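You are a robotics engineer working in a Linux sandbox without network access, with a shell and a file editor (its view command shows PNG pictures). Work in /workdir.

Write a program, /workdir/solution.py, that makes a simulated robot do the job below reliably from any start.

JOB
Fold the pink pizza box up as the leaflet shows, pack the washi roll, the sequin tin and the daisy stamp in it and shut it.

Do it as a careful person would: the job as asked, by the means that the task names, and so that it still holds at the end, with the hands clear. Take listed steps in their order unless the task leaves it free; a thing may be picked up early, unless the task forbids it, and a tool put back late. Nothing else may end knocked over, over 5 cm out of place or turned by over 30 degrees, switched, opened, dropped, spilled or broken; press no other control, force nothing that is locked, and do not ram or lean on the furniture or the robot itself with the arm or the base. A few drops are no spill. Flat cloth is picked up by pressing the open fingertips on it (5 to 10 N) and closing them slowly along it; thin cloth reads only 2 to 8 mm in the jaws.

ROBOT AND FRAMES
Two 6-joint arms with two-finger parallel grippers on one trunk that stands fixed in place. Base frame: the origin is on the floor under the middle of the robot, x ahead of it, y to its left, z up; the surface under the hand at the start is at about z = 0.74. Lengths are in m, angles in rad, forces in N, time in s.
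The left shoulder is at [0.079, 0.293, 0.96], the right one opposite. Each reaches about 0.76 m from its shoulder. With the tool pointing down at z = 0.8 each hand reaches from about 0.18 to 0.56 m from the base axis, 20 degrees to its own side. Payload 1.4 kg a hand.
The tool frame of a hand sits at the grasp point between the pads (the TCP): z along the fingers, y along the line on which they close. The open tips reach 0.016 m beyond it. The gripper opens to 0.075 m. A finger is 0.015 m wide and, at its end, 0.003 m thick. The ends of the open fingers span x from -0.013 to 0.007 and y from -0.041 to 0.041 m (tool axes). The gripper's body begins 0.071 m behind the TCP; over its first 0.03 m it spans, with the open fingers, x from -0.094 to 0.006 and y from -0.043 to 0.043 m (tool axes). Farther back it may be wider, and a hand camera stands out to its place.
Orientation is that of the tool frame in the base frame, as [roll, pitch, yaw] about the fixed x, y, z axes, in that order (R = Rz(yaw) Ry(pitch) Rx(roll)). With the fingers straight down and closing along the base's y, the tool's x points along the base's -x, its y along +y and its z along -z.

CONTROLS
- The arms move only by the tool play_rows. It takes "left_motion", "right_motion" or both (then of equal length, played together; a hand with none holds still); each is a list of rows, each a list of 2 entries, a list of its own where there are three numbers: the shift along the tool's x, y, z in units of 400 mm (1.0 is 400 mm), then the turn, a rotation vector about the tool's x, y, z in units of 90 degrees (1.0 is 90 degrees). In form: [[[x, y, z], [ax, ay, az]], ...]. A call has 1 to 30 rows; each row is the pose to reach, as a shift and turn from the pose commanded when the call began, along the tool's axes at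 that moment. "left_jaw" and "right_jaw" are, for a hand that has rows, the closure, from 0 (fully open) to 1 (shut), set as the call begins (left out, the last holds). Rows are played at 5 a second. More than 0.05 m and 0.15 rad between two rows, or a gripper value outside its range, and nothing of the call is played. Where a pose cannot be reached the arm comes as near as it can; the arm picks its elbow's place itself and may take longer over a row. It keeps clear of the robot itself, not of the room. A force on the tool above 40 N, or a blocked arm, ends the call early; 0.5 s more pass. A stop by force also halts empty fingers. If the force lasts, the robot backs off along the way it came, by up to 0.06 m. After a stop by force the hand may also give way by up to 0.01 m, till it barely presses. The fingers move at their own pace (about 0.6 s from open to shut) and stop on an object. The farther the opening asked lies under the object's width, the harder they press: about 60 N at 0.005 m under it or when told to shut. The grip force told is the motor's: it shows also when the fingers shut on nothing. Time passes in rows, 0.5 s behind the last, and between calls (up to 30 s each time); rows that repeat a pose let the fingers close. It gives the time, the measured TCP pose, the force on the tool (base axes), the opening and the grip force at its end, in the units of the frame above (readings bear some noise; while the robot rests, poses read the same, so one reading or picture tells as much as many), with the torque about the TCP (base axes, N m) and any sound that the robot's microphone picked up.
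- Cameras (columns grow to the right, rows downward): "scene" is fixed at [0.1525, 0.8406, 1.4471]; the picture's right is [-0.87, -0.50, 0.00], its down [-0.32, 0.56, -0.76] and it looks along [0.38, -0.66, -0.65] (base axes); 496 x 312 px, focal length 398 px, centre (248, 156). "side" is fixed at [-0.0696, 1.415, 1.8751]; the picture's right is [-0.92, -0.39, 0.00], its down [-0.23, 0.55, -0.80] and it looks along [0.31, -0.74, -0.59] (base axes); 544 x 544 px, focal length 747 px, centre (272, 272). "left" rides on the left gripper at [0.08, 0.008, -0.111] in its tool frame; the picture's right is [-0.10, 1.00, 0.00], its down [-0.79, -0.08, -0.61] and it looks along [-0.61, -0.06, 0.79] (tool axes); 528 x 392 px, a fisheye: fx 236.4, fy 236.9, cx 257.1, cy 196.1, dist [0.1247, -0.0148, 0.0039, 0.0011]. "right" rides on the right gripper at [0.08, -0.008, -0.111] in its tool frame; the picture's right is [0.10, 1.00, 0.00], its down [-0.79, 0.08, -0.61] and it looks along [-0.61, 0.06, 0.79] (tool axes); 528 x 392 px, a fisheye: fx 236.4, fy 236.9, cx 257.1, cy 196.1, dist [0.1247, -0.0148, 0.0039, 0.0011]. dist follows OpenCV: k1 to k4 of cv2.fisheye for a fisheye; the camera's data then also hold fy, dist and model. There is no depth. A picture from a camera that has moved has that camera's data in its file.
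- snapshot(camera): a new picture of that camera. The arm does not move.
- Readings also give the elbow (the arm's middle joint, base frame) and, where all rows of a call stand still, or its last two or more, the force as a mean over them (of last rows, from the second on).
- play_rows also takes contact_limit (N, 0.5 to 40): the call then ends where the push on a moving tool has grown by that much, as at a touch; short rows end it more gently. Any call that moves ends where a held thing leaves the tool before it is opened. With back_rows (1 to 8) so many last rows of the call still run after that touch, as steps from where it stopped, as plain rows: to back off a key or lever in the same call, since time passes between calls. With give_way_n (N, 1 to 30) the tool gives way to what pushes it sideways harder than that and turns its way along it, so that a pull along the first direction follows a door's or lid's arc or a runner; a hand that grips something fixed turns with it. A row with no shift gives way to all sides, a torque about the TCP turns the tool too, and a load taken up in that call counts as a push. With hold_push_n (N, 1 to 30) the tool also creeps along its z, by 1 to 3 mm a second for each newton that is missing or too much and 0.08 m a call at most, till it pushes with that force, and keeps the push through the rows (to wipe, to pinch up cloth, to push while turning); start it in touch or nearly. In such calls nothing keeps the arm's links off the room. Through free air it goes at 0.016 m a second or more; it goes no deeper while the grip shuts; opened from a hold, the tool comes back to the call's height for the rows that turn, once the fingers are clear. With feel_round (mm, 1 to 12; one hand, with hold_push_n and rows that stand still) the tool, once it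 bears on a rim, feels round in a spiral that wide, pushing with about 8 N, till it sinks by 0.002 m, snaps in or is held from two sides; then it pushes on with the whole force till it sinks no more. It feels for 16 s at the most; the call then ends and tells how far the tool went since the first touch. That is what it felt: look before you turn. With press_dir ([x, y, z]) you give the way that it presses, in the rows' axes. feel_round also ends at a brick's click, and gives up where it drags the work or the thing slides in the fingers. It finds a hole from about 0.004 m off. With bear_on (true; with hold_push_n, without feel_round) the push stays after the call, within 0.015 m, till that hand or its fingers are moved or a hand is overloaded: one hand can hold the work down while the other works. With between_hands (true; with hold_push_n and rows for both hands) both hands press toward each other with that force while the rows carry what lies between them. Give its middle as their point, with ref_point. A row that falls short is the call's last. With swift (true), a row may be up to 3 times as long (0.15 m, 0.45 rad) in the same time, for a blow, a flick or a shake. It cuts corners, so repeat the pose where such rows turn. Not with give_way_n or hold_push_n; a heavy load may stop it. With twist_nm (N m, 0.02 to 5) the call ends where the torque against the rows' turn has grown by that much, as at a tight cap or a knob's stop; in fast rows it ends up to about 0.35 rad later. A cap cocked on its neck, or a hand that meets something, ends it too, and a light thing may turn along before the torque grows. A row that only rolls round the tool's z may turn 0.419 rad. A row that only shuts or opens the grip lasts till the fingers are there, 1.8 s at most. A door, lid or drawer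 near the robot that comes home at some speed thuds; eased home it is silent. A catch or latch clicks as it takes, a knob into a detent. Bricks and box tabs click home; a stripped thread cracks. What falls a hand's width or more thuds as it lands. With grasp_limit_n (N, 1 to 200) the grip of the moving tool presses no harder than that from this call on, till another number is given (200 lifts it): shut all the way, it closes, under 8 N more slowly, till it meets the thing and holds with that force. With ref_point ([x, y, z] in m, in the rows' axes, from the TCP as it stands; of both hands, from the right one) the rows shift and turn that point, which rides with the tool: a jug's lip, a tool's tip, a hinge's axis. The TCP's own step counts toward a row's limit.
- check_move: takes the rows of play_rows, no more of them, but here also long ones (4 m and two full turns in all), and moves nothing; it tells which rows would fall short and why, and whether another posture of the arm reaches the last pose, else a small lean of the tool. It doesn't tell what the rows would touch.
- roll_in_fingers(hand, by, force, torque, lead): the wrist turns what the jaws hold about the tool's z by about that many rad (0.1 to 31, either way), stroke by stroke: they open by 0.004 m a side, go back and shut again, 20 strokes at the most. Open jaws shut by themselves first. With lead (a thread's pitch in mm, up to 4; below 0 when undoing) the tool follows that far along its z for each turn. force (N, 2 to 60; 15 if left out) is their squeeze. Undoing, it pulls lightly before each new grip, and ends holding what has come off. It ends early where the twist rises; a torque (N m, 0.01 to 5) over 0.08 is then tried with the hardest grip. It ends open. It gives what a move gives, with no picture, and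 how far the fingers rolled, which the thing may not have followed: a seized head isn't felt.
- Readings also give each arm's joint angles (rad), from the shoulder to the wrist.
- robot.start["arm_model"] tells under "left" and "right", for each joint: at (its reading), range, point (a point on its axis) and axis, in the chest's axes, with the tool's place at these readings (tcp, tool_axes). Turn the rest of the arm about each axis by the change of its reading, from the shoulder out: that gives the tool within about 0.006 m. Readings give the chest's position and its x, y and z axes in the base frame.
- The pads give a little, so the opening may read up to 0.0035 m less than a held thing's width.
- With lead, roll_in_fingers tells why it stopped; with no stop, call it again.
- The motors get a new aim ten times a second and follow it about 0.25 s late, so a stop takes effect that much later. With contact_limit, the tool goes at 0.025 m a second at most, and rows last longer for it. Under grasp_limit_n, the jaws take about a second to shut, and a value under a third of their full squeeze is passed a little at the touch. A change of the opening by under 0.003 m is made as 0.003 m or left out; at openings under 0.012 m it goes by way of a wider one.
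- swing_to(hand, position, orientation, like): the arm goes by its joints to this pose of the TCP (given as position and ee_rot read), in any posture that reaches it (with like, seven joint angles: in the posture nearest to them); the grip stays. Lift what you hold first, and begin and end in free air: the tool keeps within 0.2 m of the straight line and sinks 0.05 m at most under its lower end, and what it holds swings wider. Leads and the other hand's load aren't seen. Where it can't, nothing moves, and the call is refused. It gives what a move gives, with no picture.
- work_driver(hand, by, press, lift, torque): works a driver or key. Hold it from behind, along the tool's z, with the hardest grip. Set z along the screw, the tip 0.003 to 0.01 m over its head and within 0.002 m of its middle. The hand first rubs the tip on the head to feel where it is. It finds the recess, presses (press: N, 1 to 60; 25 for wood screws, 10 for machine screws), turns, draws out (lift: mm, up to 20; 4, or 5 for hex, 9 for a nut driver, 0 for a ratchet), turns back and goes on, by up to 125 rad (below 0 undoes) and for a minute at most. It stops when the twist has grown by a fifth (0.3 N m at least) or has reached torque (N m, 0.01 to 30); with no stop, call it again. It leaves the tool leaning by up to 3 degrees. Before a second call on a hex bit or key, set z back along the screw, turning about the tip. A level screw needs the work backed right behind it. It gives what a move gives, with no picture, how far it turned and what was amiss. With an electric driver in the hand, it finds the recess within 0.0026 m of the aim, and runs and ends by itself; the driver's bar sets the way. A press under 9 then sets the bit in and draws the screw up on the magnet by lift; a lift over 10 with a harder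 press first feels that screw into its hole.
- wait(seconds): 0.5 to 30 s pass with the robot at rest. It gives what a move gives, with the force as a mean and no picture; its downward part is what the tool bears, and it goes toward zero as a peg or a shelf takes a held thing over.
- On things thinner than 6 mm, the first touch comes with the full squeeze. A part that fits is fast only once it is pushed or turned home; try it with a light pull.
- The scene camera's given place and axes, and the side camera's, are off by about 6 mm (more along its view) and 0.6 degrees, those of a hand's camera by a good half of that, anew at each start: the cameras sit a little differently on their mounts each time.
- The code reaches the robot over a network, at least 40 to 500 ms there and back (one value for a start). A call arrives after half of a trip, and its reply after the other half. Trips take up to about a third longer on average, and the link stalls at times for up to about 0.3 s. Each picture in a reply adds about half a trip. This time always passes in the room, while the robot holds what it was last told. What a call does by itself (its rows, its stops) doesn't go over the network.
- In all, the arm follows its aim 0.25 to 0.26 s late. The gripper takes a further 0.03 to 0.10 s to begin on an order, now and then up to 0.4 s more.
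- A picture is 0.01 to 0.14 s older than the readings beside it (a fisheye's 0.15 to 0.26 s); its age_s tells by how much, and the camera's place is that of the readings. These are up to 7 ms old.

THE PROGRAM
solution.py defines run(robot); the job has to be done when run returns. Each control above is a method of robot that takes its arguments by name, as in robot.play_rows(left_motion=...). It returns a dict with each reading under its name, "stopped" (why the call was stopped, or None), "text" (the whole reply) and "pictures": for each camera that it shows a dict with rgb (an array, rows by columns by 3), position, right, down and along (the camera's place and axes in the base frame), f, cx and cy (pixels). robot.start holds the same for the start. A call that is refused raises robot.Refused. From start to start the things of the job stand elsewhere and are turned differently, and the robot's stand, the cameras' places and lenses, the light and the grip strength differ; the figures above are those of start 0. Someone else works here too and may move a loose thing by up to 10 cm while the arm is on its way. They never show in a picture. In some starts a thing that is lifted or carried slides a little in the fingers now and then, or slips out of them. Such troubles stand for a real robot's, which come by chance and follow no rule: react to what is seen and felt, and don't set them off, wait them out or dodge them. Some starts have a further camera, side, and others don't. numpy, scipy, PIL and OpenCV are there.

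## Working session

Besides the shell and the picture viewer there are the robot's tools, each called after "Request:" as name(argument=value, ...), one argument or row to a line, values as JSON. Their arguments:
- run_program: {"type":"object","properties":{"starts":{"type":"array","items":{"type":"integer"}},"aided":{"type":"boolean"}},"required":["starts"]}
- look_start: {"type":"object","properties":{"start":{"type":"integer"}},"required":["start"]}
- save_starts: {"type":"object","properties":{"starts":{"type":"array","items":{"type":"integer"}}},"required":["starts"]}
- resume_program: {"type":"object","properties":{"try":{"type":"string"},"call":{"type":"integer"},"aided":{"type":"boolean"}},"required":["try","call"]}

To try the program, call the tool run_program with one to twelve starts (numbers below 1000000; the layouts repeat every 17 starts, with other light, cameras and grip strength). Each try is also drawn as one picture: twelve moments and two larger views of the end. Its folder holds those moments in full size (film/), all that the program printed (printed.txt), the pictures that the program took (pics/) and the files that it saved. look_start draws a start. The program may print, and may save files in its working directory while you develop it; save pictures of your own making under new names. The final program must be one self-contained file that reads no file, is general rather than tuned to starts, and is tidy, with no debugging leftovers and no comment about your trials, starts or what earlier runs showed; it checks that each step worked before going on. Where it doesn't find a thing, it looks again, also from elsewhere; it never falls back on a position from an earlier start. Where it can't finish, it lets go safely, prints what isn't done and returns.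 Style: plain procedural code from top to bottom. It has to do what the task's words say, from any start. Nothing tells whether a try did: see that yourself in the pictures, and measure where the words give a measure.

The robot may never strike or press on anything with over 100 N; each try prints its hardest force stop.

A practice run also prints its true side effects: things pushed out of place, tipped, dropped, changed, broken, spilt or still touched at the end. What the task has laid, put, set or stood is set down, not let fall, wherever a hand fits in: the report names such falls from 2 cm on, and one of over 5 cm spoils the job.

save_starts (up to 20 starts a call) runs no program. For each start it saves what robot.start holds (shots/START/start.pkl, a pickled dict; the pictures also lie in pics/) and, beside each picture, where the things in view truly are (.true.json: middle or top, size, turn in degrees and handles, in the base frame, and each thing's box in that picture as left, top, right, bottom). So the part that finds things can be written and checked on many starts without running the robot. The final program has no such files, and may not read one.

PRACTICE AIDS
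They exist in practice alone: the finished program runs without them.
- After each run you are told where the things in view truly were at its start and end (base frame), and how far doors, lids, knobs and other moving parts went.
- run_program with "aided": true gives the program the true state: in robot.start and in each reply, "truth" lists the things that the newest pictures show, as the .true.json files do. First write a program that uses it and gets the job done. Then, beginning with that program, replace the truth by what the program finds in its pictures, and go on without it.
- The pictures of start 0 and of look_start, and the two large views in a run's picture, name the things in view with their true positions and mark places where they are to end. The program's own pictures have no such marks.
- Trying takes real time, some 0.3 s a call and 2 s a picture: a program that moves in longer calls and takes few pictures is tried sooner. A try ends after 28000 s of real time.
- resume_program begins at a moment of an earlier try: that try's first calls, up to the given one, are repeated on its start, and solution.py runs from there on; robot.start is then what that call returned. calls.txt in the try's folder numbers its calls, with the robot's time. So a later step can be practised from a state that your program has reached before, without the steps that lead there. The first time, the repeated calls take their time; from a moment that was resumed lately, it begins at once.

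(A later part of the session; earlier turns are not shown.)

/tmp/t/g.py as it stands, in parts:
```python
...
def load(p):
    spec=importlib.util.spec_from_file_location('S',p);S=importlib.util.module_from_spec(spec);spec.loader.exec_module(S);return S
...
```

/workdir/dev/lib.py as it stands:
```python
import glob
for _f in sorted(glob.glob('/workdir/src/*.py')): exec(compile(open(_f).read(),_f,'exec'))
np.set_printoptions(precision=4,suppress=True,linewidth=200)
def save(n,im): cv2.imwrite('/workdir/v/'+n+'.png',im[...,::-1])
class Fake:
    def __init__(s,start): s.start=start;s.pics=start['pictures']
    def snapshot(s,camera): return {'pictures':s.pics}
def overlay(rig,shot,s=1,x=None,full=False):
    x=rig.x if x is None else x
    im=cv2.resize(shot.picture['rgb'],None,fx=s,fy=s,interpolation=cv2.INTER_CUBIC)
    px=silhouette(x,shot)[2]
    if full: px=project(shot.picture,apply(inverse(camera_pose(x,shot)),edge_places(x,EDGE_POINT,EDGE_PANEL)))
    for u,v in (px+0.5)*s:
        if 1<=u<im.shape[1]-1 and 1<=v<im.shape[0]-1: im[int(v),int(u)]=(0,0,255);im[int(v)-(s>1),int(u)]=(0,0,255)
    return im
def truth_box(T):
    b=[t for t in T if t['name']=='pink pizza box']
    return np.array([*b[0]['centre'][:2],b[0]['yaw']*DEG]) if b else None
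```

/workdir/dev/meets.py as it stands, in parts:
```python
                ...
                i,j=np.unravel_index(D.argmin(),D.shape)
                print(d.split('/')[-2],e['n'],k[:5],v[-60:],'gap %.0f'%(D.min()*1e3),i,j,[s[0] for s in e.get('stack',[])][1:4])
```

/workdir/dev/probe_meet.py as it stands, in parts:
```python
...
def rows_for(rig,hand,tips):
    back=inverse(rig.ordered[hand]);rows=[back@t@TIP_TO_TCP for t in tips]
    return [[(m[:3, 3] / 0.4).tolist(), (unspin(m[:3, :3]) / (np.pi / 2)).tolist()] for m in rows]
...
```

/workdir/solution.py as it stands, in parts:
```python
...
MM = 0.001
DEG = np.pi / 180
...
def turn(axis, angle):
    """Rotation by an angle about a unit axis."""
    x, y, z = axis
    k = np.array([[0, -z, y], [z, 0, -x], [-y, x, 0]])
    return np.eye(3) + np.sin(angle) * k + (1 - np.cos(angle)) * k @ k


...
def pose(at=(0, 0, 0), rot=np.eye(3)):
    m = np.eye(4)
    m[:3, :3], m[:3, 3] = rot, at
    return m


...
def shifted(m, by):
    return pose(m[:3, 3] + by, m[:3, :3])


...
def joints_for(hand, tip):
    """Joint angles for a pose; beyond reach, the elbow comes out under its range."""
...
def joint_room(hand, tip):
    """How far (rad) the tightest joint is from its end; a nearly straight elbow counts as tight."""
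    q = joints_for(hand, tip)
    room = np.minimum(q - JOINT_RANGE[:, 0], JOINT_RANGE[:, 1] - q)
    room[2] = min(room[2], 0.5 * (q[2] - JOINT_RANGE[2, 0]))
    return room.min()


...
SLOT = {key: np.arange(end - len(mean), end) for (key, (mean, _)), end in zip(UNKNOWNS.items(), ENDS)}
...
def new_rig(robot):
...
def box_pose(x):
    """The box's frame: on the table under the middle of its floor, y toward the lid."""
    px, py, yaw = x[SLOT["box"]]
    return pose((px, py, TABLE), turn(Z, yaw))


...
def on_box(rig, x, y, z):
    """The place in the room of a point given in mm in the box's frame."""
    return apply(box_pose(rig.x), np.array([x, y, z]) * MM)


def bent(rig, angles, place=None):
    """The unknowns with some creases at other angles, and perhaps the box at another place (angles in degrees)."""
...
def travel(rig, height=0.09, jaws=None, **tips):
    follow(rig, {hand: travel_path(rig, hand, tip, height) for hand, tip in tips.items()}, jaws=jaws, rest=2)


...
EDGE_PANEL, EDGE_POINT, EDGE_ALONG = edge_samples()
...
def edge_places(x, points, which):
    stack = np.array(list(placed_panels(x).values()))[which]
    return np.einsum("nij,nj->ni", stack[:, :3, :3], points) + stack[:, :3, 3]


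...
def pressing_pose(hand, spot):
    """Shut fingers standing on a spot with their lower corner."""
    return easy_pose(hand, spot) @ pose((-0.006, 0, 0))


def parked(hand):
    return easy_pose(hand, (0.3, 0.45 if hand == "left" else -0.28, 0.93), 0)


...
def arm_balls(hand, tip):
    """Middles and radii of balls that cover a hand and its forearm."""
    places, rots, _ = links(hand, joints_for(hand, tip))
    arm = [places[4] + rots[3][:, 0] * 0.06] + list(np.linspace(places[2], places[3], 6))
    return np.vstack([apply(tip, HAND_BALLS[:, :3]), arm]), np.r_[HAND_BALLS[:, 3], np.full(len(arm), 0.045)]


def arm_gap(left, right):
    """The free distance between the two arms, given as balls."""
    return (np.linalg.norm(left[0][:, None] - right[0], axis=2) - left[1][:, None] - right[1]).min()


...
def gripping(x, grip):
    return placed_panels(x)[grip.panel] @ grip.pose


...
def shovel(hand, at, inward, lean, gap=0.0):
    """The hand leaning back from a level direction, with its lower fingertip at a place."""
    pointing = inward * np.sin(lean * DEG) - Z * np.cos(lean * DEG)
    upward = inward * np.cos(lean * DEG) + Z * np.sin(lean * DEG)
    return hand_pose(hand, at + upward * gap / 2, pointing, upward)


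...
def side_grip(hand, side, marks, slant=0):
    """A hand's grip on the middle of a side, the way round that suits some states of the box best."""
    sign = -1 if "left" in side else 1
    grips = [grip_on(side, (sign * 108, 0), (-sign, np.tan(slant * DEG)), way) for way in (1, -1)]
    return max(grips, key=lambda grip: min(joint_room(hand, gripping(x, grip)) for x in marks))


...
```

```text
truly, at the end (base frame, m): pink pizza box middle [0.416, 0.171, 0.741], turned 9.0 degrees; pink pizza box inside top [0.416, 0.173, 0.743], turned 9.0 degrees; sequin tin middle [0.392, 0.158, 0.751], turned 172.0 degrees; daisy stamp middle [0.445, 0.165, 0.752], turned -5.0 degrees; pink pizza box left back ear middle [0.357, 0.228, 0.766], turned to 89.6 degrees (shut 90.0, open 0.0); pink pizza box left front ear middle [0.379, 0.098, 0.766], turned to 89.6 degrees (shut 90.0, open 0.0); pink pizza box back wall middle [0.405, 0.239, 0.766], turned to 89.7 degrees (shut 90.0, open 0.0); pink pizza box wall top middle [0.426, 0.106, 0.79], turned to 87.6 degrees (shut 90.0, open 0.0); pink pizza box front wall middle [0.427, 0.102, 0.766], turned to 89.4 degrees (shut 90.0, open 0.0); pink pizza box inner wall middle [0.426, 0.109, 0.766], turned to 91.5 degrees (shut 90.0, open 0.0); pink pizza box lid flap middle [0.425, 0.113, 0.769], turned to 89.2 degrees (shut 90.0, open 0.0); goods tray middle [0.498, -0.041, 0.746], turned 77.0 degrees; pink pizza box left side middle [0.34, 0.159, 0.766], turned to 89.2 degrees (shut 90.0, open 0.0); pink pizza box left lid wing middle [0.344, 0.162, 0.771], turned to 88.2 degrees (shut 90.0, open 0.0); pink pizza box lid middle [0.415, 0.176, 0.789], turned to 90.9 degrees (shut 90.0, open 0.0); pink pizza box right front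 ear middle [0.473, 0.113, 0.766], turned to 89.6 degrees (shut 90.0, open 0.0)
truly, parts that move: pink pizza box left side turns from 90 (shut) to 0 (open) degrees: -0 at the start, -0 to 141.6 on the way, 89.2 at the end; pink pizza box left back ear turns from 90 (shut) to 0 (open) degrees: 0 at the start, -11.3 to 148 on the way, 89.6 at the end; pink pizza box left front ear turns from 90 (shut) to 0 (open) degrees: -0 at the start, -11 to 148.2 on the way, 89.6 at the end; pink pizza box front wall turns from 90 (shut) to 0 (open) degrees: -0 at the start, -0.2 to 91.2 on the way, 89.4 at the end; pink pizza box back wall turns from 90 (shut) to 0 (open) degrees: -0 at the start, -1 to 90.5 on the way, 89.7 at the end; pink pizza box wall top turns from 90 (shut) to 0 (open) degrees: -0 at the start, -0.3 to 97.3 on the way, 87.6 at the end; pink pizza box left lid wing turns from 90 (shut) to 0 (open) degrees: 0 at the start, -0.9 to 150.8 on the way, 88.2 at the end; pink pizza box inner wall turns from 90 (shut) to 0 (open) degrees: 0 at the start, 0 to 108 on the way, 91.5 at the end

start 98: the program ran to its end; ended at 1382 s after 500 calls; force stops 0; side effects: none; picture: runs/118_start98/film.png
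truly, at the start (base frame, m): pink pizza box middle [0.365, 0.073, 0.741], turned -83.0 degrees; washi roll middle [0.55, -0.173, 0.752], turned 131.0 degrees; pink pizza box inside top [0.366, 0.073, 0.743], turned -83.0 degrees; sequin tin middle [0.48, -0.202, 0.752], turned 143.0 degrees; daisy stamp middle [0.439, -0.264, 0.753], turned 123.0 degrees; pink pizza box front wall middle [0.272, 0.061, 0.741], turned to -0.0 degrees (shut 90.0, open 0.0); pink pizza box wall top middle [0.245, 0.058, 0.741], turned to -0.0 degrees (shut 90.0, open 0.0); pink pizza box inner wall middle [0.218, 0.055, 0.741], turned to 0.0 degrees (shut 90.0, open 0.0); pink pizza box right front ear middle [0.283, -0.039, 0.741], turned to -0.0 degrees (shut 90.0, open 0.0); pink pizza box left front ear middle [0.258, 0.161, 0.741], turned to -0.0 degrees (shut 90.0, open 0.0); pink pizza box right side middle [0.377, -0.027, 0.741], turned to -0.0 degrees (shut 90.0, open 0.0); pink pizza box left side middle [0.352, 0.173, 0.741], turned to -0.0 degrees (shut 90.0, open 0.0); pink pizza box back wall middle [0.457, 0.085, 0.741], turned to -0.0 degrees (shut 90.0, open 0.0); goods tray middle [0.488, -0.211, 0.746], turned 131.0 degrees; pink pizza box right back ear middle [0.469, -0.015, 0.741], turned to 0.0 degrees (shut 90.0, open 0.0); pink pizza box left back ear middle [0.444, 0.185, 0.741], turned to 0.0 degrees (shut 90.0, open 0.0)
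truly, at the end (base frame, m): pink pizza box middle [0.424, 0.177, 0.741], turned 10.0 degrees; washi roll middle [0.413, 0.215, 0.751], turned -145.0 degrees; daisy stamp middle [0.457, 0.172, 0.752], turned 177.0 degrees; pink pizza box left back ear middle [0.364, 0.233, 0.766], turned to 89.6 degrees (shut 90.0, open 0.0); pink pizza box left front ear middle [0.388, 0.104, 0.766], turned to 89.6 degrees (shut 90.0, open 0.0); pink pizza box back wall middle [0.412, 0.245, 0.766], turned to 89.9 degrees (shut 90.0, open 0.0); pink pizza box wall top middle [0.435, 0.111, 0.79], turned to 86.1 degrees (shut 90.0, open 0.0); pink pizza box front wall middle [0.435, 0.108, 0.766], turned to 89.4 degrees (shut 90.0, open 0.0); pink pizza box inner wall middle [0.434, 0.115, 0.766], turned to 93.0 degrees (shut 90.0, open 0.0); pink pizza box lid flap middle [0.434, 0.119, 0.768], turned to 89.3 degrees (shut 90.0, open 0.0); pink pizza box left side middle [0.348, 0.164, 0.766], turned to 89.2 degrees (shut 90.0, open 0.0); pink pizza box left lid wing middle [0.352, 0.167, 0.771], turned to 88.9 degrees (shut 90.0, open 0.0); pink pizza box lid middle [0.423, 0.182, 0.789], turned to 90.9 degrees (shut 90.0, open 0.0); pink pizza box right front ear middle [0.482, 0.12, 0.766], turned to 89.6 degrees (shut 90.0, open 0.0); pink pizza box right lid wing middle [0.494, 0.191, 0.771], turned to 90.1 degrees (shut 90.0, open 0.0); pink pizza box right side middle [0.5, 0.189, 0.766], turned to 89.2 degrees (shut 90.0, open 0.0)
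truly, parts that move: pink pizza box front wall turns from 90 (shut) to 0 (open) degrees: -0 at the start, -0.1 to 91.4 on the way, 89.4 at the end; pink pizza box wall top turns from 90 (shut) to 0 (open) degrees: -0 at the start, -0.3 to 97.4 on the way, 86.1 at the end; pink pizza box inner wall turns from 90 (shut) to 0 (open) degrees: 0 at the start, 0 to 109.8 on the way, 93 at the end; pink pizza box right front ear turns from 90 (shut) to 0 (open) degrees: -0 at the start, -11.4 to 147.9 on the way, 89.6 at the end; pink pizza box left front ear turns from 90 (shut) to 0 (open) degrees: -0 at the start, -12.2 to 148.4 on the way, 89.6 at the end; pink pizza box right side turns from 90 (shut) to 0 (open) degrees: -0 at the start, -0 to 141.8 on the way, 89.2 at the end; pink pizza box left side turns from 90 (shut) to 0 (open) degrees: -0 at the start, -0.1 to 142.2 on the way, 89.2 at the end; pink pizza box back wall turns from 90 (shut) to 0 (open) degrees: -0 at the start, -0.9 to 90.6 on the way, 89.9 at the end
Tried to roll the inner wall over, but it didn't hold.
```

```bash
cd /workdir; cut -c1-200 runs/118_start95/calls.txt | sed -n '25,170p'
```

```text
25 74.0 s play_rows
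26 80.0 s play_rows
27 81.8 s play_rows
28 83.2 s play_rows
29 88.2 s play_rows
30 89.3 s play_rows
31 90.7 s play_rows
32 93.6 s play_rows
33 93.8 s snapshot
34 94.2 s snapshot
35 94.5 s snapshot
36 94.9 s snapshot
37 105.3 s play_rows
38 107.2 s play_rows
39 108.5 s play_rows
40 113.5 s play_rows
41 114.6 s play_rows
42 116.1 s play_rows
43 119.0 s play_rows
44 119.2 s snapshot
45 119.7 s snapshot
46 120.0 s snapshot
47 120.4 s snapshot
48 130.6 s play_rows
49 132.4 s play_rows
50 133.8 s play_rows
51 138.5 s play_rows
52 139.8 s play_rows
53 141.2 s play_rows
54 144.1 s play_rows
55 144.3 s snapshot
56 144.7 s snapshot
57 145.0 s snapshot
58 145.4 s snapshot
59 153.9 s play_rows
60 155.7 s play_rows
61 157.2 s play_rows
62 159.8 s play_rows
63 160.9 s play_rows
64 162.3 s play_rows
65 165.2 s play_rows
66 165.4 s snapshot
67 165.8 s snapshot
68 166.2 s snapshot
69 166.6 s snapshot
70 175.1 s play_rows
71 176.9 s play_rows
72 179.5 s play_rows
73 183.0 s play_rows
74 185.8 s play_rows
75 187.0 s play_rows
76 188.8 s play_rows
77 194.2 s play_rows
78 196.0 s play_rows
79 197.2 s play_rows
80 199.0 s play_rows
81 201.2 s play_rows
82 202.4 s play_rows
83 206.6 s play_rows
84 207.7 s swing_to
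85 208.8 s play_rows
86 213.9 s play_rows
87 214.8 s swing_to
88 217.1 s play_rows
89 217.3 s snapshot
90 217.7 s snapshot
91 218.0 s snapshot
92 218.4 s snapshot
93 231.1 s play_rows
94 232.9 s play_rows
95 235.5 s play_rows
96 239.1 s play_rows
97 241.9 s play_rows
98 243.1 s play_rows
99 245.1 s play_rows
100 250.7 s play_rows
101 252.5 s play_rows
102 253.6 s play_rows
103 254.8 s play_rows
104 257.0 s play_rows
105 258.3 s play_rows
106 262.5 s play_rows
107 263.5 s swing_to
108 264.7 s play_rows
109 269.7 s play_rows
110 270.7 s swing_to
111 272.9 s play_rows
112 273.2 s snapshot
113 273.6 s snapshot
114 273.9 s snapshot
115 274.3 s snapshot
116 287.6 s play_rows
117 289.4 s play_rows
118 292.0 s play_rows
119 295.7 s play_rows
120 298.5 s play_rows
121 299.7 s play_rows
122 301.5 s play_rows
123 307.2 s play_rows
124 309.0 s play_rows
125 310.1 s play_rows
126 312.1 s play_rows
127 314.5 s play_rows
128 315.8 s play_rows
129 320.0 s play_rows
130 321.1 s swing_to
131 322.3 s play_rows
132 327.4 s play_rows
133 328.3 s swing_to
134 330.6 s play_rows
135 330.9 s snapshot
136 331.3 s snapshot
137 331.7 s snapshot
138 332.1 s snapshot
139 345.4 s play_rows
140 347.2 s play_rows
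141 349.9 s play_rows
142 353.6 s play_rows
143 356.4 s play_rows
144 357.6 s play_rows
145 359.7 s play_rows
146 364.1 s play_rows
147 366.0 s play_rows
148 368.4 s play_rows
149 370.1 s play_rows
150 372.5 s play_rows
151 373.6 s play_rows
152 377.2 s play_rows
153 378.2 s swing_to
154 379.4 s play_rows
155 384.4 s play_rows
156 385.4 s swing_to
157 386.9 s play_rows
158 389.4 s play_rows
159 391.0 s play_rows
160 393.2 s play_rows
161 394.6 s play_rows
162 397.0 s play_rows
163 398.1 s swing_to
164 399.2 s play_rows
165 401.4 s play_rows
166 402.4 s swing_to
```

View /workdir/runs/118_start95/film.png

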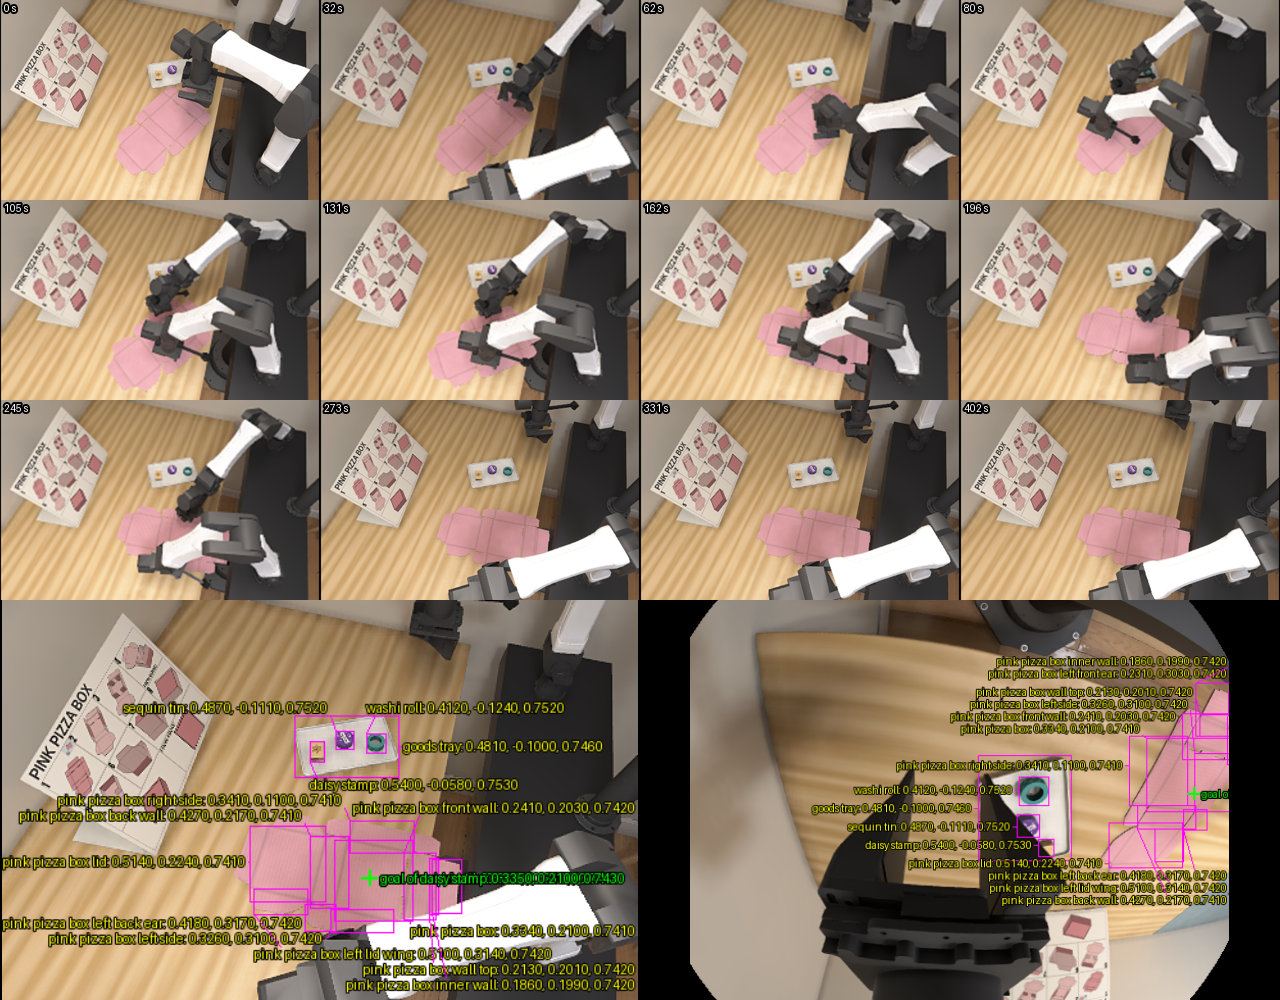

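```bash
cd /workdir && cat src/65_drag.py src/60_hand.py
```

```text
# ---------------------------------------------------------------- sliding the flat blank about

TRAY_LINE, LEAFLET_LINE, EDGE_LINE = 0.075, 0.64, 0.30
DRAG_PUSH = 5.0
DRAG_SPOTS = np.array([(0, y, 2.8) for y in (-140, -95, -45, 0, 45, 93, 140, 185, 225)]
                      + [(x, y, 2.8) for x in (-95, 95) for y in (-45, 0, 45)]) * MM
WING_SPOTS = np.array([(-85, 195, 2.8), (85, 195, 2.8)]) * MM


def frame_at(place):
    return pose((place[0], place[1], TABLE), turn(Z, place[2]))


def slide_path(rig, way):
    """Places (x, y, yaw) along a way: first away from the tray and the leaflet, then round, then in."""
    here = rig.x[SLOT["box"]].copy()
    corners = apply(inverse(box_pose(rig.x)), edge_places(rig.x, EDGE_POINT, EDGE_PANEL))
    marks = [here]
    for place in np.linspace(here, here + way, int(abs(way[2]) / 0.1) + 2):
        spread = apply(frame_at(place), corners)
        marks.append(place + [min(LEAFLET_LINE - spread[:, 0].max(), 0), max(TRAY_LINE - spread[:, 1].min(), 0), 0])
    places = [here]
    for place in np.vstack([np.linspace(a, b, 50) for a, b in zip(marks, marks[1:])]):
        if np.linalg.norm((place - places[-1]) * [1, 1, 0.15]) > 0.008:
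            places.append(place)
    return places[1:19]


def pick_spots(rig, places, spots):
    """The spots for the two hands that take the box farthest along the places, and how far that is (0 if none do)."""
    frames = [box_pose(rig.x)] + [frame_at(place) for place in places]
    balls = {hand: [] for hand in HANDS}
    for hand in HANDS:
        for spot in spots:
            balls[hand].append([])
            for frame in frames:
                at = apply(frame, spot)
                tip = pressing_pose(hand, at)
                if at[0] < EDGE_LINE or joint_room(hand, tip) < 0.1:
                    break
                balls[hand][-1].append(arm_balls(hand, tip))
    best = (0, 0, None, None)
    for left, left_balls in zip(spots, balls["left"]):
        for right, right_balls in zip(spots, balls["right"]):
            gaps = [arm_gap(a, b) for a, b in zip(left_balls, right_balls)]
            count = np.argmax(np.array(gaps + [0]) < 0.035) - 1
            apart = np.linalg.norm(left - right)
            if apart > 0.11 and (count, -abs(apart - 0.2)) > best[:2]:
                best = (count, -abs(apart - 0.2), left, right)
    return {"left": best[2], "right": best[3]}, best[0]


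def slide_once(rig, way):
    """Press on the blank with both hands and slide it along a way as far as they can go. It lags behind them."""
    places = slide_path(rig, way + np.clip(0.5 * way, (-0.03, -0.03, -0.2), (0.03, 0.03, 0.2)))
    chosen, count = pick_spots(rig, places, DRAG_SPOTS)
    if not count:
        chosen, count = pick_spots(rig, places, np.vstack([DRAG_SPOTS, WING_SPOTS]))
    if not count:
        raise Trouble("the box lies where the two hands can't slide it")
    frames = [box_pose(rig.x)] + [frame_at(place) for place in places[:count]]
    down = {hand: pressing_pose(hand, apply(frames[0], spot)) for hand, spot in chosen.items()}
    travel(rig, jaws={"left": 1, "right": 1}, **{hand: shifted(tip, 0.015 * Z) for hand, tip in down.items()})
    follow(rig, {hand: between(rig.aim[hand], tip, 0.004) for hand, tip in down.items()})
    bear(rig, left=-DRAG_PUSH * Z, right=-DRAG_PUSH * Z)
    paths, pushes = {}, {}
    for hand, spot in chosen.items():
        track = np.array([apply(frame, spot) for frame in frames])
        moves = np.diff(track, axis=0)
        paths[hand] = [pressing_pose(hand, at) for at in track[1:]]
        pushes[hand] = DRAG_PUSH * (0.6 * moves / (np.linalg.norm(moves, axis=1)[:, None] + 0.001) - Z)
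    follow(rig, paths, pushes)
    bear(rig, left=-DRAG_PUSH * Z, right=-DRAG_PUSH * Z)
    bear(rig, left=NO_PUSH, right=NO_PUSH)
    follow(rig, {hand: between(rig.aim[hand], raised(hand, rig.aim[hand], 0.11), 0.012) for hand in HANDS},
           jaws={"left": 0, "right": 0})
    rig.x[SLOT["box"]] += 0.7 * (places[count - 1] - rig.x[SLOT["box"]])
    look(rig, "left", "right", moved=0.03)


def slide_to(rig, place):
    for _ in range(12):
        way = way_to(rig, place)
        if np.hypot(way[0], way[1]) < 0.018 and abs(way[2]) < 7 * DEG:
            return
        slide_once(rig, way)
    raise Trouble("the blank doesn't follow the fingers")
# ---------------------------------------------------------------- placing a hand

def hand_pose(hand, at, pointing, closing):
    """Fingertips at a place, pointing one way and closing along another; the wrist the easier way round."""
    z = unit(pointing)
    y = unit(closing - (closing @ z) * z)
    choices = [pose(at, np.array([np.cross(s * y, z), s * y, z]).T) for s in (1, -1)]
    return max(choices, key=lambda tip: joint_room(hand, tip))


def easy_pose(hand, at, tilt=None, roll=0.0):
    """Fingertips at a place, tilted away from the shoulder (by default as reach asks) and rolled about the fingers."""
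    out = np.asarray(at) - arm_base(hand)
    if tilt is None:
        tilt = np.interp(np.hypot(out[0], out[1]), [0.25, 0.42, 0.55, 0.64], [0, 12, 27, 42])
    return pose(at, turn(Z, np.arctan2(out[1], out[0])) @ turn(Y, -tilt * DEG) @ turn(Z, roll * DEG) @ DOWN)


def pressing_pose(hand, spot):
    """Shut fingers standing on a spot with their lower corner."""
    return easy_pose(hand, spot) @ pose((-0.006, 0, 0))


def parked(hand):
    return easy_pose(hand, (0.3, 0.45 if hand == "left" else -0.28, 0.93), 0)


HAND_BALLS = np.array([[-8, 0, -15, 18], [-25, 0, -45, 32], [-25, 20, -85, 40], [-25, -20, -85, 40], [-70, 20, -85, 38],
                       [-70, -20, -85, 38], [-44, 0, -135, 32], [-44, 0, -185, 36], [25, 0, -142, 20],
                       [55, 0, -142, 20], [86, 0, -138, 22]]) * MM


def arm_balls(hand, tip):
    """Middles and radii of balls that cover a hand and its forearm."""
    places, rots, _ = links(hand, joints_for(hand, tip))
    arm = [places[4] + rots[3][:, 0] * 0.06] + list(np.linspace(places[2], places[3], 6))
    return np.vstack([apply(tip, HAND_BALLS[:, :3]), arm]), np.r_[HAND_BALLS[:, 3], np.full(len(arm), 0.045)]


def arm_gap(left, right):
    """The free distance between the two arms, given as balls."""
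    return (np.linalg.norm(left[0][:, None] - right[0], axis=2) - left[1][:, None] - right[1]).min()


def hand_gap(tip, points, gap=0.0):
    """The least free distance between the fingers, with the body behind them, and some points."""
    x, y, z = apply(inverse(tip), points).T
    wedge = np.max([z, x - 0.006, (z - x - 0.006) * 0.7, np.abs(y) - np.minimum(gap / 2 + 0.002 - 0.42 * z, 0.048 + gap / 4),
                    -0.1 - x, -0.11 - z], axis=0)
    balls = HAND_BALLS[6:]
    return min(wedge.min(), (np.linalg.norm(np.c_[x, y, z][:, None] - balls[:, :3], axis=2) - balls[:, 3]).min())
```

```bash
cd /workdir && cat dev/body.py; echo ------; cat dev/probe_meet.py | head -60; echo -----; cat dev/margins.py | head -70; grep -n "def joint_room" -A22 src/10_arm.py; grep -n "def arm_base" -A5 src/10_arm.py
```

```text
import sys,glob,pickle; sys.path.insert(0,'/workdir/dev')
from harness import *
best={}
for d in sum((sorted(glob.glob(f'/workdir/runs/{a}*/log.pkl')) for a in sys.argv[1:]),[]):
    for e in pickle.load(open(d,'rb')):
        if e['name']!='play_rows' or 'stack' not in e: continue
        o=e['rig']['ordered'];kw=e['kw']
        st=[s for s in e['stack'] if s[0] not in('do_step','play','ask','follow','<listcomp>','<lambda>')]
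        for h in HANDS:
            if h+'_motion' not in kw: continue
            key=(h,)+tuple(s[0] for s in st[:3]);n=len(kw[h+'_motion'])
            for k in sorted({*range(0,n,3),n-1}):
                t=o[h]@pose(np.array(kw[h+'_motion'][k][0])*0.4,spin(np.array(kw[h+'_motion'][k][1])*np.pi/2))@inverse(TIP_TO_TCP)
                c,r=arm_balls(h,t);c=c[:12];r=r[:12]
                g=np.hypot(np.maximum(c[:,0],0),np.maximum(np.abs(c[:,1])-0.2,0))-r;i=g.argmin()
                b=best.setdefault(key,{})
                if g[i]<b.get(d,(1,))[0]: b[d]=(g[i],e['n'],i,c[i],any('body' in str(v) and 'reach' in k2 for k2,v in e['r'].items()))
for key,b in best.items():
    d=min(b,key=lambda d:b[d][0]);g,c,i,p,_=b[d]
    if g<0.185: print(key,' '.join('%.0f%s'%(v[0]*1e3,'!'*v[4]) for v in b.values()),'|',d.split('/')[-2],c,'ball',i,np.round(p*1e3))
------
import sys,pickle; sys.path.insert(0,'/workdir/dev')
from harness import *
def rows_for(rig,hand,tips):
    back=inverse(rig.ordered[hand]);rows=[back@t@TIP_TO_TCP for t in tips]
    return [[(m[:3, 3] / 0.4).tolist(), (unspin(m[:3, :3]) / (np.pi / 2)).tolist()] for m in rows]
def run(robot):
    rig=new_rig(robot);out=[]
    for rows in pickle.load(open('/workdir/dev/pairs.pkl','rb')):
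        try: r=robot.check_move(left_motion=rows_for(rig,'left',[a for a,b in rows]),right_motion=rows_for(rig,'right',[b for a,b in rows]))['text']
        except robot.Refused as x: r='REFUSED '+str(x)
        out.append(r)
    pickle.dump(out,open('out.pkl','wb'))
-----
import sys,glob,pickle,re
out=pickle.load(open(sorted(glob.glob('/workdir/runs/*/out.pkl'))[-1],'rb'));best=pickle.load(open('/workdir/dev/pairs_info.pkl','rb'))
for (k,v),t in zip(best.items(),out):
    m=re.findall(r'\(row (\d+): ([^;]*); short by ([\d.]+)',t)
    m=[(int(a),b,float(c)) for a,b,c in m]
    if m:
        a,b,c=min(m);print('%4d'%((a-11)*2-c*1e3),'model %3d'%(v[0]*1e3),b[-14:],v[4][-7:],v[5],int(v[6]),int(v[7]),' '.join(f'{n}:{l}' for n,l in k))
160:def joint_room(hand, tip):
161-    """How far (rad) the tightest joint is from its end; a nearly straight elbow counts as tight."""
162-    q = joints_for(hand, tip)
163-    room = np.minimum(q - JOINT_RANGE[:, 0], JOINT_RANGE[:, 1] - q)
164-    room[2] = min(room[2], 0.5 * (q[2] - JOINT_RANGE[2, 0]))
165-    return room.min()
100:def arm_base(hand):
101-    return np.array([0.06, 0.3 * HANDS[hand], 0.96])
102-
103-
104-def links(hand, q):
105-    """Place and rotation of each joint's link, and the joints' axes."""
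```

```bash
cd /workdir && cat > dev/probe_body.py <<'E'
import sys,pickle,re; sys.path.insert(0,'/workdir/dev')
from harness import *
from probe_meet import rows_for
def poses(rig,hand='left'):
    sign=-1 if hand=='left' else 1
    edge,inward=on_box(rig,sign*124.8,0,0),-sign*box_pose(rig.x)[:3,0]
    gap=0.03
    plain = shovel(hand, edge, inward, 20, gap)[:3, :3]
    along = np.cross(Z, inward)
    corner = np.array([-0.006, -np.sign(plain[:, 1] @ inward) * gap / 2, 0])
    side = np.sign(plain[:, 0] @ along)
    def placed(ahead, up, roll, yaw, lean=0):
        rot = turn(along, -lean * DEG) @ turn(Z, side * yaw * DEG) @ turn(inward, -side * roll * DEG) @ plain
        return pose(edge + (ahead * inward + up * Z) * MM - rot @ corner, rot)
    return [placed(0,15,20,-20),placed(2,15,20,-20,13),placed(5,15,20,-20,30),placed(10,15,20,-20,30)]
def run(robot):
    rig=new_rig(robot)
    travel(rig,0.2,left=parked('left'),right=parked('right'))
    for y in (0.18,0.21,0.24):
      for yaw in (-83,-90,-97):
        s=f'y {y} yaw {yaw}:'
        rig.x[SLOT['box']]=0.35,y,yaw*DEG
        for k,p in enumerate(poses(rig)[:3]):
            tips=[shifted(p,(0.05-0.004*i,0,0)) for i in range(30)]
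            t=robot.check_move(left_motion=rows_for(rig,'left',tips))['text']
            m=re.findall(r'\(row (\d+): ([^;]*); short by ([\d.]+)',t)
            s+=' | %s room %.2f'%((' x<%.0f %s'%(400-4*(int(m[0][0])-1),m[0][1][-12:]) if m else 'ok'),joint_room('left',p))
        print(s)
    for p in poses(rig): print(np.round(arm_balls('left',p)[0][[0,7,10,11,12,17]]*1e3).tolist(),np.round(joints_for('left',p),2))
    print(t[:600])
E
printf "import sys; sys.path.insert(0,'/workdir/dev')\nfrom probe_body import run\n" > solution.py
```

```text
(no output)
```

Request:
run_program(
  starts=[95],
  aided=true,
)

```text
start 95: the program ran to its end; ended at 11 s after 28 calls; force stops 0; side effects: none; picture: runs/119_start95/film.png
truly, at the start (base frame, m): pink pizza box middle [0.415, 0.132, 0.741], turned -28.0 degrees; washi roll middle [0.412, -0.124, 0.752], turned -61.0 degrees; pink pizza box inside top [0.416, 0.134, 0.743], turned -28.0 degrees; sequin tin middle [0.487, -0.111, 0.752], turned -49.0 degrees; daisy stamp middle [0.54, -0.058, 0.753], turned -69.0 degrees; pink pizza box left side middle [0.326, 0.179, 0.741], turned to -0.0 degrees (shut 90.0, open 0.0); pink pizza box left front ear middle [0.282, 0.095, 0.741], turned to -0.0 degrees (shut 90.0, open 0.0); pink pizza box front wall middle [0.372, 0.05, 0.741], turned to -0.0 degrees (shut 90.0, open 0.0); pink pizza box wall top middle [0.36, 0.026, 0.741], turned to -0.0 degrees (shut 90.0, open 0.0); pink pizza box left back ear middle [0.369, 0.261, 0.741], turned to 0.0 degrees (shut 90.0, open 0.0); pink pizza box inner wall middle [0.347, 0.002, 0.741], turned to 0.0 degrees (shut 90.0, open 0.0); pink pizza box back wall middle [0.459, 0.215, 0.741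], turned to -0.0 degrees (shut 90.0, open 0.0); pink pizza box right side middle [0.505, 0.086, 0.741], turned to -0.0 degrees (shut 90.0, open 0.0); pink pizza box right front ear middle [0.461, 0.002, 0.741], turned to -0.0 degrees (shut 90.0, open 0.0); pink pizza box left lid wing middle [0.421, 0.337, 0.741], turned to 0.0 degrees (shut 90.0, open 0.0); pink pizza box right back ear middle [0.547, 0.168, 0.741], turned to 0.0 degrees (shut 90.0, open 0.0)
truly, at the end (base frame, m): pink pizza box middle [0.415, 0.132, 0.741], turned -28.0 degrees; washi roll middle [0.412, -0.124, 0.752], turned -61.0 degrees; pink pizza box inside top [0.416, 0.134, 0.743], turned -28.0 degrees; sequin tin middle [0.487, -0.111, 0.752], turned -49.0 degrees; daisy stamp middle [0.54, -0.058, 0.753], turned -69.0 degrees; pink pizza box left lid wing middle [0.421, 0.337, 0.741], turned to 0.0 degrees (shut 90.0, open 0.0); pink pizza box left back ear middle [0.369, 0.261, 0.741], turned to 0.0 degrees (shut 90.0, open 0.0); goods tray middle [0.481, -0.1, 0.746], turned -61.0 degrees; pink pizza box lid flap middle [0.538, 0.367, 0.741], turned to 0.0 degrees (shut 90.0, open 0.0); pink pizza box lid middle [0.499, 0.293, 0.741], turned to 0.0 degrees (shut 90.0, open 0.0); pink pizza box left side middle [0.326, 0.179, 0.741], turned to -0.0 degrees (shut 90.0, open 0.0); pink pizza box inner wall middle [0.347, 0.002, 0.741], turned to 0.0 degrees (shut 90.0, open 0.0); pink pizza box back wall middle [0.459, 0.215, 0.741], turned to -0.0 degrees (shut 90.0, open 0.0); pink pizza box wall top middle [0.36, 0.026, 0.741], turned to -0.0 degrees (shut 90.0, open 0.0); pink pizza box right front ear middle [0.461, 0.002, 0.741], turned to -0.0 degrees (shut 90.0, open 0.0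); pink pizza box front wall middle [0.372, 0.05, 0.741], turned to -0.0 degrees (shut 90.0, open 0.0)
truly, parts that move: pink pizza box left side turns from 90 (shut) to 0 (open) degrees: -0 at the start, -0 to -0 on the way, -0 at the end; pink pizza box left front ear turns from 90 (shut) to 0 (open) degrees: -0 at the start, -0 to -0 on the way, -0 at the end; pink pizza box front wall turns from 90 (shut) to 0 (open) degrees: -0 at the start, -0 to -0 on the way, -0 at the end; pink pizza box wall top turns from 90 (shut) to 0 (open) degrees: -0 at the start, -0 to -0 on the way, -0 at the end; pink pizza box left back ear turns from 90 (shut) to 0 (open) degrees: 0 at the start, 0 to 0 on the way, 0 at the end; pink pizza box inner wall turns from 90 (shut) to 0 (open) degrees: 0 at the start, 0 to 0 on the way, 0 at the end; pink pizza box back wall turns from 90 (shut) to 0 (open) degrees: -0 at the start, -0 to -0 on the way, -0 at the end; pink pizza box right side turns from 90 (shut) to 0 (open) degrees: -0 at the start, -0 to -0 on the way, -0 at the end
y 0.18 yaw -83: |  x<324 robot's body room 0.41 |  x<328 robot's body room 0.43 |  x<332 robot's body room 0.51
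y 0.18 yaw -90: |  x<312 robot's body room 0.50 |  x<312 robot's body room 0.55 |  x<312 robot's body room 0.66
y 0.18 yaw -97: |  x<296 robot's body room 0.60 |  x<292 robot's body room 0.68 |  x<292 robot's body room 0.68
y 0.21 yaw -83: |  x<324 robot's body room 0.44 |  x<328 robot's body room 0.49 |  x<332 robot's body room 0.60
y 0.21 yaw -90: |  x<312 robot's body room 0.54 |  x<312 robot's body room 0.62 |  x<312 robot's body room 0.68
y 0.21 yaw -97: |  x<296 robot's body room 0.64 |  x<292 robot's body room 0.74 |  x<292 robot's body room 0.68
y 0.24 yaw -83: |  x<324 robot's body room 0.49 |  x<328 robot's body room 0.57 |  x<332 robot's body room 0.68
y 0.24 yaw -90: |  x<312 robot's body room 0.59 |  x<312 robot's body room 0.69 |  x<312 robot's body room 0.68
y 0.24 yaw -97: |  x<296 robot's body room 0.69 |  x<292 robot's body room 0.82 |  x<292 robot's body room 0.69
[[363.0, 354.0, 774.0], [329.0, 406.0, 936.0], [229.0, 366.0, 850.0], [384.0, 426.0, 951.0], [168.0, 342.0, 1206.0], [310.0, 398.0, 1005.0]] [-0.37  0.37  2.36  0.11  1.18 -0.15]
[[363.0, 357.0, 776.0], [334.0, 444.0, 923.0], [231.0, 386.0, 851.0], [388.0, 470.0, 929.0], [188.0, 366.0, 1193.0], [326.0, 437.0, 994.0]] [-0.48  0.49  2.23  0.28  0.96 -0.22]
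[[363.0, 360.0, 776.0], [339.0, 486.0, 893.0], [234.0, 410.0, 845.0], [390.0, 517.0, 884.0], [218.0, 404.0, 1163.0], [348.0, 489.0, 965.0]] [-0.58  0.69  2.02  0.55  0.73 -0.35]
[[363.0, 355.0, 776.0], [339.0, 481.0, 893.0], [233.0, 406.0, 845.0], [390.0, 511.0, 884.0], [217.0, 401.0, 1165.0], [347.0, 484.0, 965.0]] [-0.57  0.68  2.04  0.53  0.73 -0.33]
left hand would fall short: row 28, 29, 30 (row 28: the arm would meet the robot's body; short by 0.004 m and 0.0 rad; no clear posture reaches the last pose from here; it does with the tool turned by [-0.192, 0.052, -0.157] rad about the base axes)
```

```bash
cd /workdir && cp old/solution_118.py solution.py && python3 dev/body.py 096 098 105 2>&1 | cut -c1-260; cat > /tmp/jr.py <<'E'
import sys,pickle; sys.path.insert(0,'/workdir/dev')
from harness import *
from probe_body import poses
st=pickle.load(open('/workdir/shots/0/start.pkl','rb')) if 0 else None
import glob
st=pickle.load(open(sorted(glob.glob('/workdir/shots/*/start.pkl'))[0],'rb'))
rig=new_rig(SimpleNamespace(start=st))
for x,y,yaw in [(.35,.21,-90),(.334,.21,-83),(.355,.225,-96),(.337,.225,-89),(.373,.225,-103),(.337,.225,-103),(.355,.243,-103),(.355,.207,-103),(.355,.243,-89)]:
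    rig.x[SLOT['box']]=x,y,yaw*DEG
    P=poses(rig);g=side_grip('left','left side',[bent(rig,{'left side':35}),bent(rig,{'left side':143})])
    G=[gripping(bent(rig,{'left side':a}),g) for a in (35,60,90,120,143)]
    hd=pressing_pose('right',on_box(rig,95,0,2.8))
    sp=edge_places(rig.x,EDGE_POINT,EDGE_PANEL)
    body=lambda t:(arm_balls('left',t)[0][:12,0]-arm_balls('left',t)[1][:12]).min()*1e3
    print((x,y,yaw),'under',np.round([joint_room('left',p) for p in P],2),'bend',np.round([joint_room('left',p) for p in G],2),'hold %.2f'%joint_room('right',hd),'gap %.0f'%(1e3*min(arm_gap(arm_balls('left',p),arm_balls('right',hd)) for p in P+G[:1])),'body',np.round([body(p) for p in P[2:3]+G]),'xmax %.3f ymin %.3f'%(sp[:,0].max(),sp[:,1].min()),np.round(g.pose[2,1]))
E
python3 /tmp/jr.py
```

```text
('left', 'find_box', 'travel') 149 232 161 154 253 210 160 194 157 158 233 225 224 160 181 208 233 144 241 157 202 191 158 156 230 247 192 | 098_start51 1 ball 10 [ 166.  102. 1132.]
('right', 'find_box', 'travel') 188 201 202 199 158 170 199 199 199 180 201 146 201 196 151 199 153 201 159 199 186 198 199 199 200 155 201 | 096_start45 1 ball 10 [ 168.  -99. 1143.]
('right', 'learn_arms', 'travel') 202 196 209 200 166 203 198 201 186 201 200 194 199 162 198 196 193 200 196 203 199 163 206 199 202 201 199 | 098_start47 11 ball 10 [184. -17. 927.]
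('left', 'learn_arms', 'travel') 186 222 194 216 133 278 232 144 152 173 189 218 245 150 231 222 164 187 222 194 216 130 284 232 245 231 222 | 098_start55 21 ball 10 [144. 251. 885.]
('right', 'fold_right_side', 'raise_side', 'get_under') 190 176 189 181 196 187 185 195 186 191 190 176 181 179 184 188 187 188 177 189 181 194 187 186 187 187 187 | 096_start35 93 ball 10 [198.  75. 860.]
('right', 'fold_right_side', 'raise_side', 'go') 200 184 198 192 205 197 195 205 196 201 200 186 191 189 193 197 195 197 186 198 191 203 196 195 197 196 196 | 096_start35 95 ball 10 [206.  63. 855.]
('left', 'fold_right_side', 'pinch', 'travel') 172 179 170 174 168 173 173 165 171 171 176 178 175 181 173 175 174 171 181 170 173 168 173 172 180 178 172 | 096_start41 89 ball 10 [187.  37. 857.]
('left', 'fold_right_side', 'pinch', 'go') 179 186 176 180 175 180 180 172 178 178 182 184 181 187 180 181 181 177 187 177 180 175 180 179 187 185 179 | 096_start41 90 ball 10 [194.  46. 856.]
('left', 'fold_right_side', 'pinch', 'shut_on_card') 191 197 189 192 187 191 192 185 191 190 194 195 193 200 191 193 192 189 199 189 192 187 192 191 198 197 190 | 096_start41 91 ball 10 [207.  65. 830.]
('left', 'fold_right_side', 'set_side', 'bend') 182 189 184 185 183 182 186 181 189 182 186 182 184 195 183 185 183 181 189 181 183 181 184 184 191 188 180 | 105_start83 125 ball 10 [202. 208. 851.]
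('left', 'fold_right_side', 'set_side', 'let_go') 179 185 178 180 178 179 181 175 182 178 183 180 180 189 179 180 180 178 186 178 180 177 180 179 186 184 177 | 096_start41 97 ball 10 [197. 109. 908.]
('left', 'fold_right_side', 'set_side', 'look_down') 179 185 178 180 178 179 181 175 182 177 182 179 180 189 179 180 179 177 186 178 179 177 180 179 186 184 176 | 096_start41 98 ball 10 [197. 109. 923.]
('right', 'raise_front_wall', 'get_under') 181 165 179 166 187 176 174 184 180 182 175 162 171 172 175 178 174 178 165 182 167 185 180 175 175 176 179 | 096_start45 242 ball 10 [184. 184. 858.]
('right', 'raise_front_wall', 'go') 191 176 190 177 197 187 184 194 189 191 186 172 181 182 186 189 184 188 176 192 178 195 190 186 186 187 189 | 096_start45 244 ball 10 [194. 172. 859.]
('right', 'roll_inner_wall', 'roll_over') 195 183 198 189 201 197 197 199 193 196 195 179 189 189 191 192 193 194 179 196 189 200 197 192 191 195 191 | 096_start45 275 ball 10 [201.  86. 866.]
('right', 'roll_inner_wall', 'go') 200 187 203 194 205 202 202 204 198 200 200 184 194 194 196 196 198 199 184 201 194 205 202 197 196 200 195 | 096_start45 278 ball 10 [206. 107. 845.]
('right', 'roll_inner_wall', 'seat_tabs', 'bear') 173 160 182 169 190 186 175 189 176 181 179 163 177 171 177 179 178 179 159 180 169 182 186 181 175 181 181 | 098_start52 270 ball 10 [181.  73. 805.]
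('right', 'raise_back_wall', 'hold_front', 'pinch') 190 179 192 187 198 192 192 196 190 190 190 174 187 184 188 183 188 189 176 190 186 195 194 190 188 191 183 | 096_start45 307 ball 10 [196. 127. 819.]
('left', 'fold_left_wing', 'fold_on_lid', 'pinch') 154 170 137 161 155 161 162 146 159 158 168 159 165 163 164 159 156 172 157 171 148 155 159 165 164 166 | 096_start36 369 ball 7 [ 173.  187. 1108.]
('left', 'fold_left_wing', 'fold_on_lid', 'bend') 185 201 169 191 185 191 192 178 188 189 199 190 195 193 195 189 186 203 186 200 178 186 189 196 194 197 | 096_start36 372 ball 7 [ 205.  178. 1080.]
('left', 'fold_right_wing', 'fold_on_lid', 'bend') 173 188 175 176 175 176 176 168 176 178 181 182 181 180 182 179 181 188 176 180 175 175 176 184 183 180 | 096_start41 334 ball 7 [ 204.  180. 1008.]
('right', 'pack', 'set_box_down', 'bend') 197 187 201 194 204 198 199 202 197 198 182 191 190 195 194 195 196 187 199 193 202 199 199 194 198 193 | 096_start45 379 ball 10 [204.  80. 840.]
('right', 'pack', 'set_box_down', 'let_go') 197 187 201 193 204 197 199 202 197 198 182 191 190 195 193 195 196 187 199 193 201 199 198 194 198 193 | 096_start45 382 ball 10 [204.  81. 840.]
('right', 'pack', 'set_box_down', 'travel') 198 189 203 194 205 198 200 203 198 199 183 193 191 197 195 196 197 188 201 194 203 200 199 195 199 195 | 096_start45 383 ball 10 [205.  81. 920.]
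('right', 'pack', 'look_for', 'travel') 210 206 219 213 215 214 216 171 167 215 184 206 208 210 209 211 210 207 218 213 213 216 215 210 215 209 | 096_start43 371 ball 10 [ 187. -228. 1097.]
('right', 'pack', 'pick_up', 'travel') 208 204 219 213 174 214 216 171 137 215 184 211 208 214 209 210 208 204 218 213 172 216 215 211 215 209 | 096_start43 374 ball 10 [ 159. -165.  995.]
('right', 'pack', 'pick_up', 'go') 205 204 258 434 173 332 245 196 167 262 248 344 308 370 310 304 215 203 256 435 172 317 246 339 369 309 | 096_start43 376 ball 10 [ 189. -151.  857.]
('right', 'pack', 'pick_up', 'touch_down') 204 202 256 433 172 330 243 194 165 260 247 343 307 369 309 303 214 201 255 433 171 315 244 338 368 308 | 096_start43 378 ball 10 [ 187. -152.  823.]
('right', 'pack', 'pick_up', 'set_jaw') 204 202 256 433 172 330 243 194 165 260 247 343 307 369 309 303 214 201 255 433 171 315 244 338 368 308 | 096_start43 379 ball 10 [ 187. -152.  823.]
('right', 'pack', 'travel') 213 205 218 208 179 218 214 202 174 213 202 205 211 209 222 214 216 206 217 208 178 216 254 210 216 221 | 096_start43 380 ball 10 [ 196. -136.  925.]
('right', 'shut_lid', 'set_box_down', 'hold_front') 197 186 203 195 208 199 200 202 195 197 182 185 196 191 199 195 196 188 203 192 198 198 200 190 199 194 | 096_start45 452 ball 10 [204.  80. 820.]
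(0.35, 0.21, -90) under [0.54 0.62 0.68 0.68] bend [0.46 0.81 0.89 0.74 0.39] hold 0.55 gap 91 body [192. 242. 242. 242. 242. 242.] xmax 0.635 ymin 0.085 -1.0
(0.334, 0.21, -83) under [0.38 0.44 0.56 0.54] bend [0.64 0.92 0.89 0.71 0.32] hold 0.55 gap 93 body [158. 200. 207. 217. 228. 234.] xmax 0.623 ymin 0.076 -1.0
(0.355, 0.225, -96) under [0.67 0.78 0.68 0.68] bend [0.26 0.67 0.86 0.83 0.55] hold 0.53 gap 92 body [214. 270. 264. 255. 247. 241.] xmax 0.643 ymin 0.090 -1.0
(0.337, 0.225, -89) under [0.5  0.59 0.68 0.68] bend [0.44 0.81 0.93 0.79 0.46] hold 0.54 gap 92 body [176. 225. 226. 228. 229. 230.] xmax 0.622 ymin 0.099 -1.0
(0.373, 0.225, -103) under [0.84 0.91 0.69 0.69] bend [0.04 0.53 0.79 0.81 0.65] hold 0.52 gap 93 body [253. 316. 303. 284. 265. 254.] xmax 0.662 ymin 0.067 -1.0
(0.337, 0.225, -103) under [0.69 0.84 0.69 0.69] bend [0.16 0.62 0.89 0.89 0.66] hold 0.56 gap 90 body [217. 280. 267. 248. 229. 218.] xmax 0.626 ymin 0.067 -1.0
(0.355, 0.243, -103) under [0.8  0.91 0.7  0.7 ] bend [0.04 0.54 0.84 0.87 0.64] hold 0.51 gap 95 body [235. 298. 285. 266. 247. 236.] xmax 0.644 ymin 0.085 -1.0
(0.355, 0.207, -103) under [0.74 0.86 0.68 0.68] bend [0.16 0.61 0.84 0.83 0.62] hold 0.57 gap 89 body [235. 298. 285. 266. 247. 236.] xmax 0.644 ymin 0.049 -1.0
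(0.355, 0.243, -89) under [0.6  0.7  0.68 0.68] bend [0.34 0.73 0.88 0.8  0.49] hold 0.49 gap 96 body [194. 243. 244. 246. 247. 248.] xmax 0.640 ymin 0.117 -1.0
```

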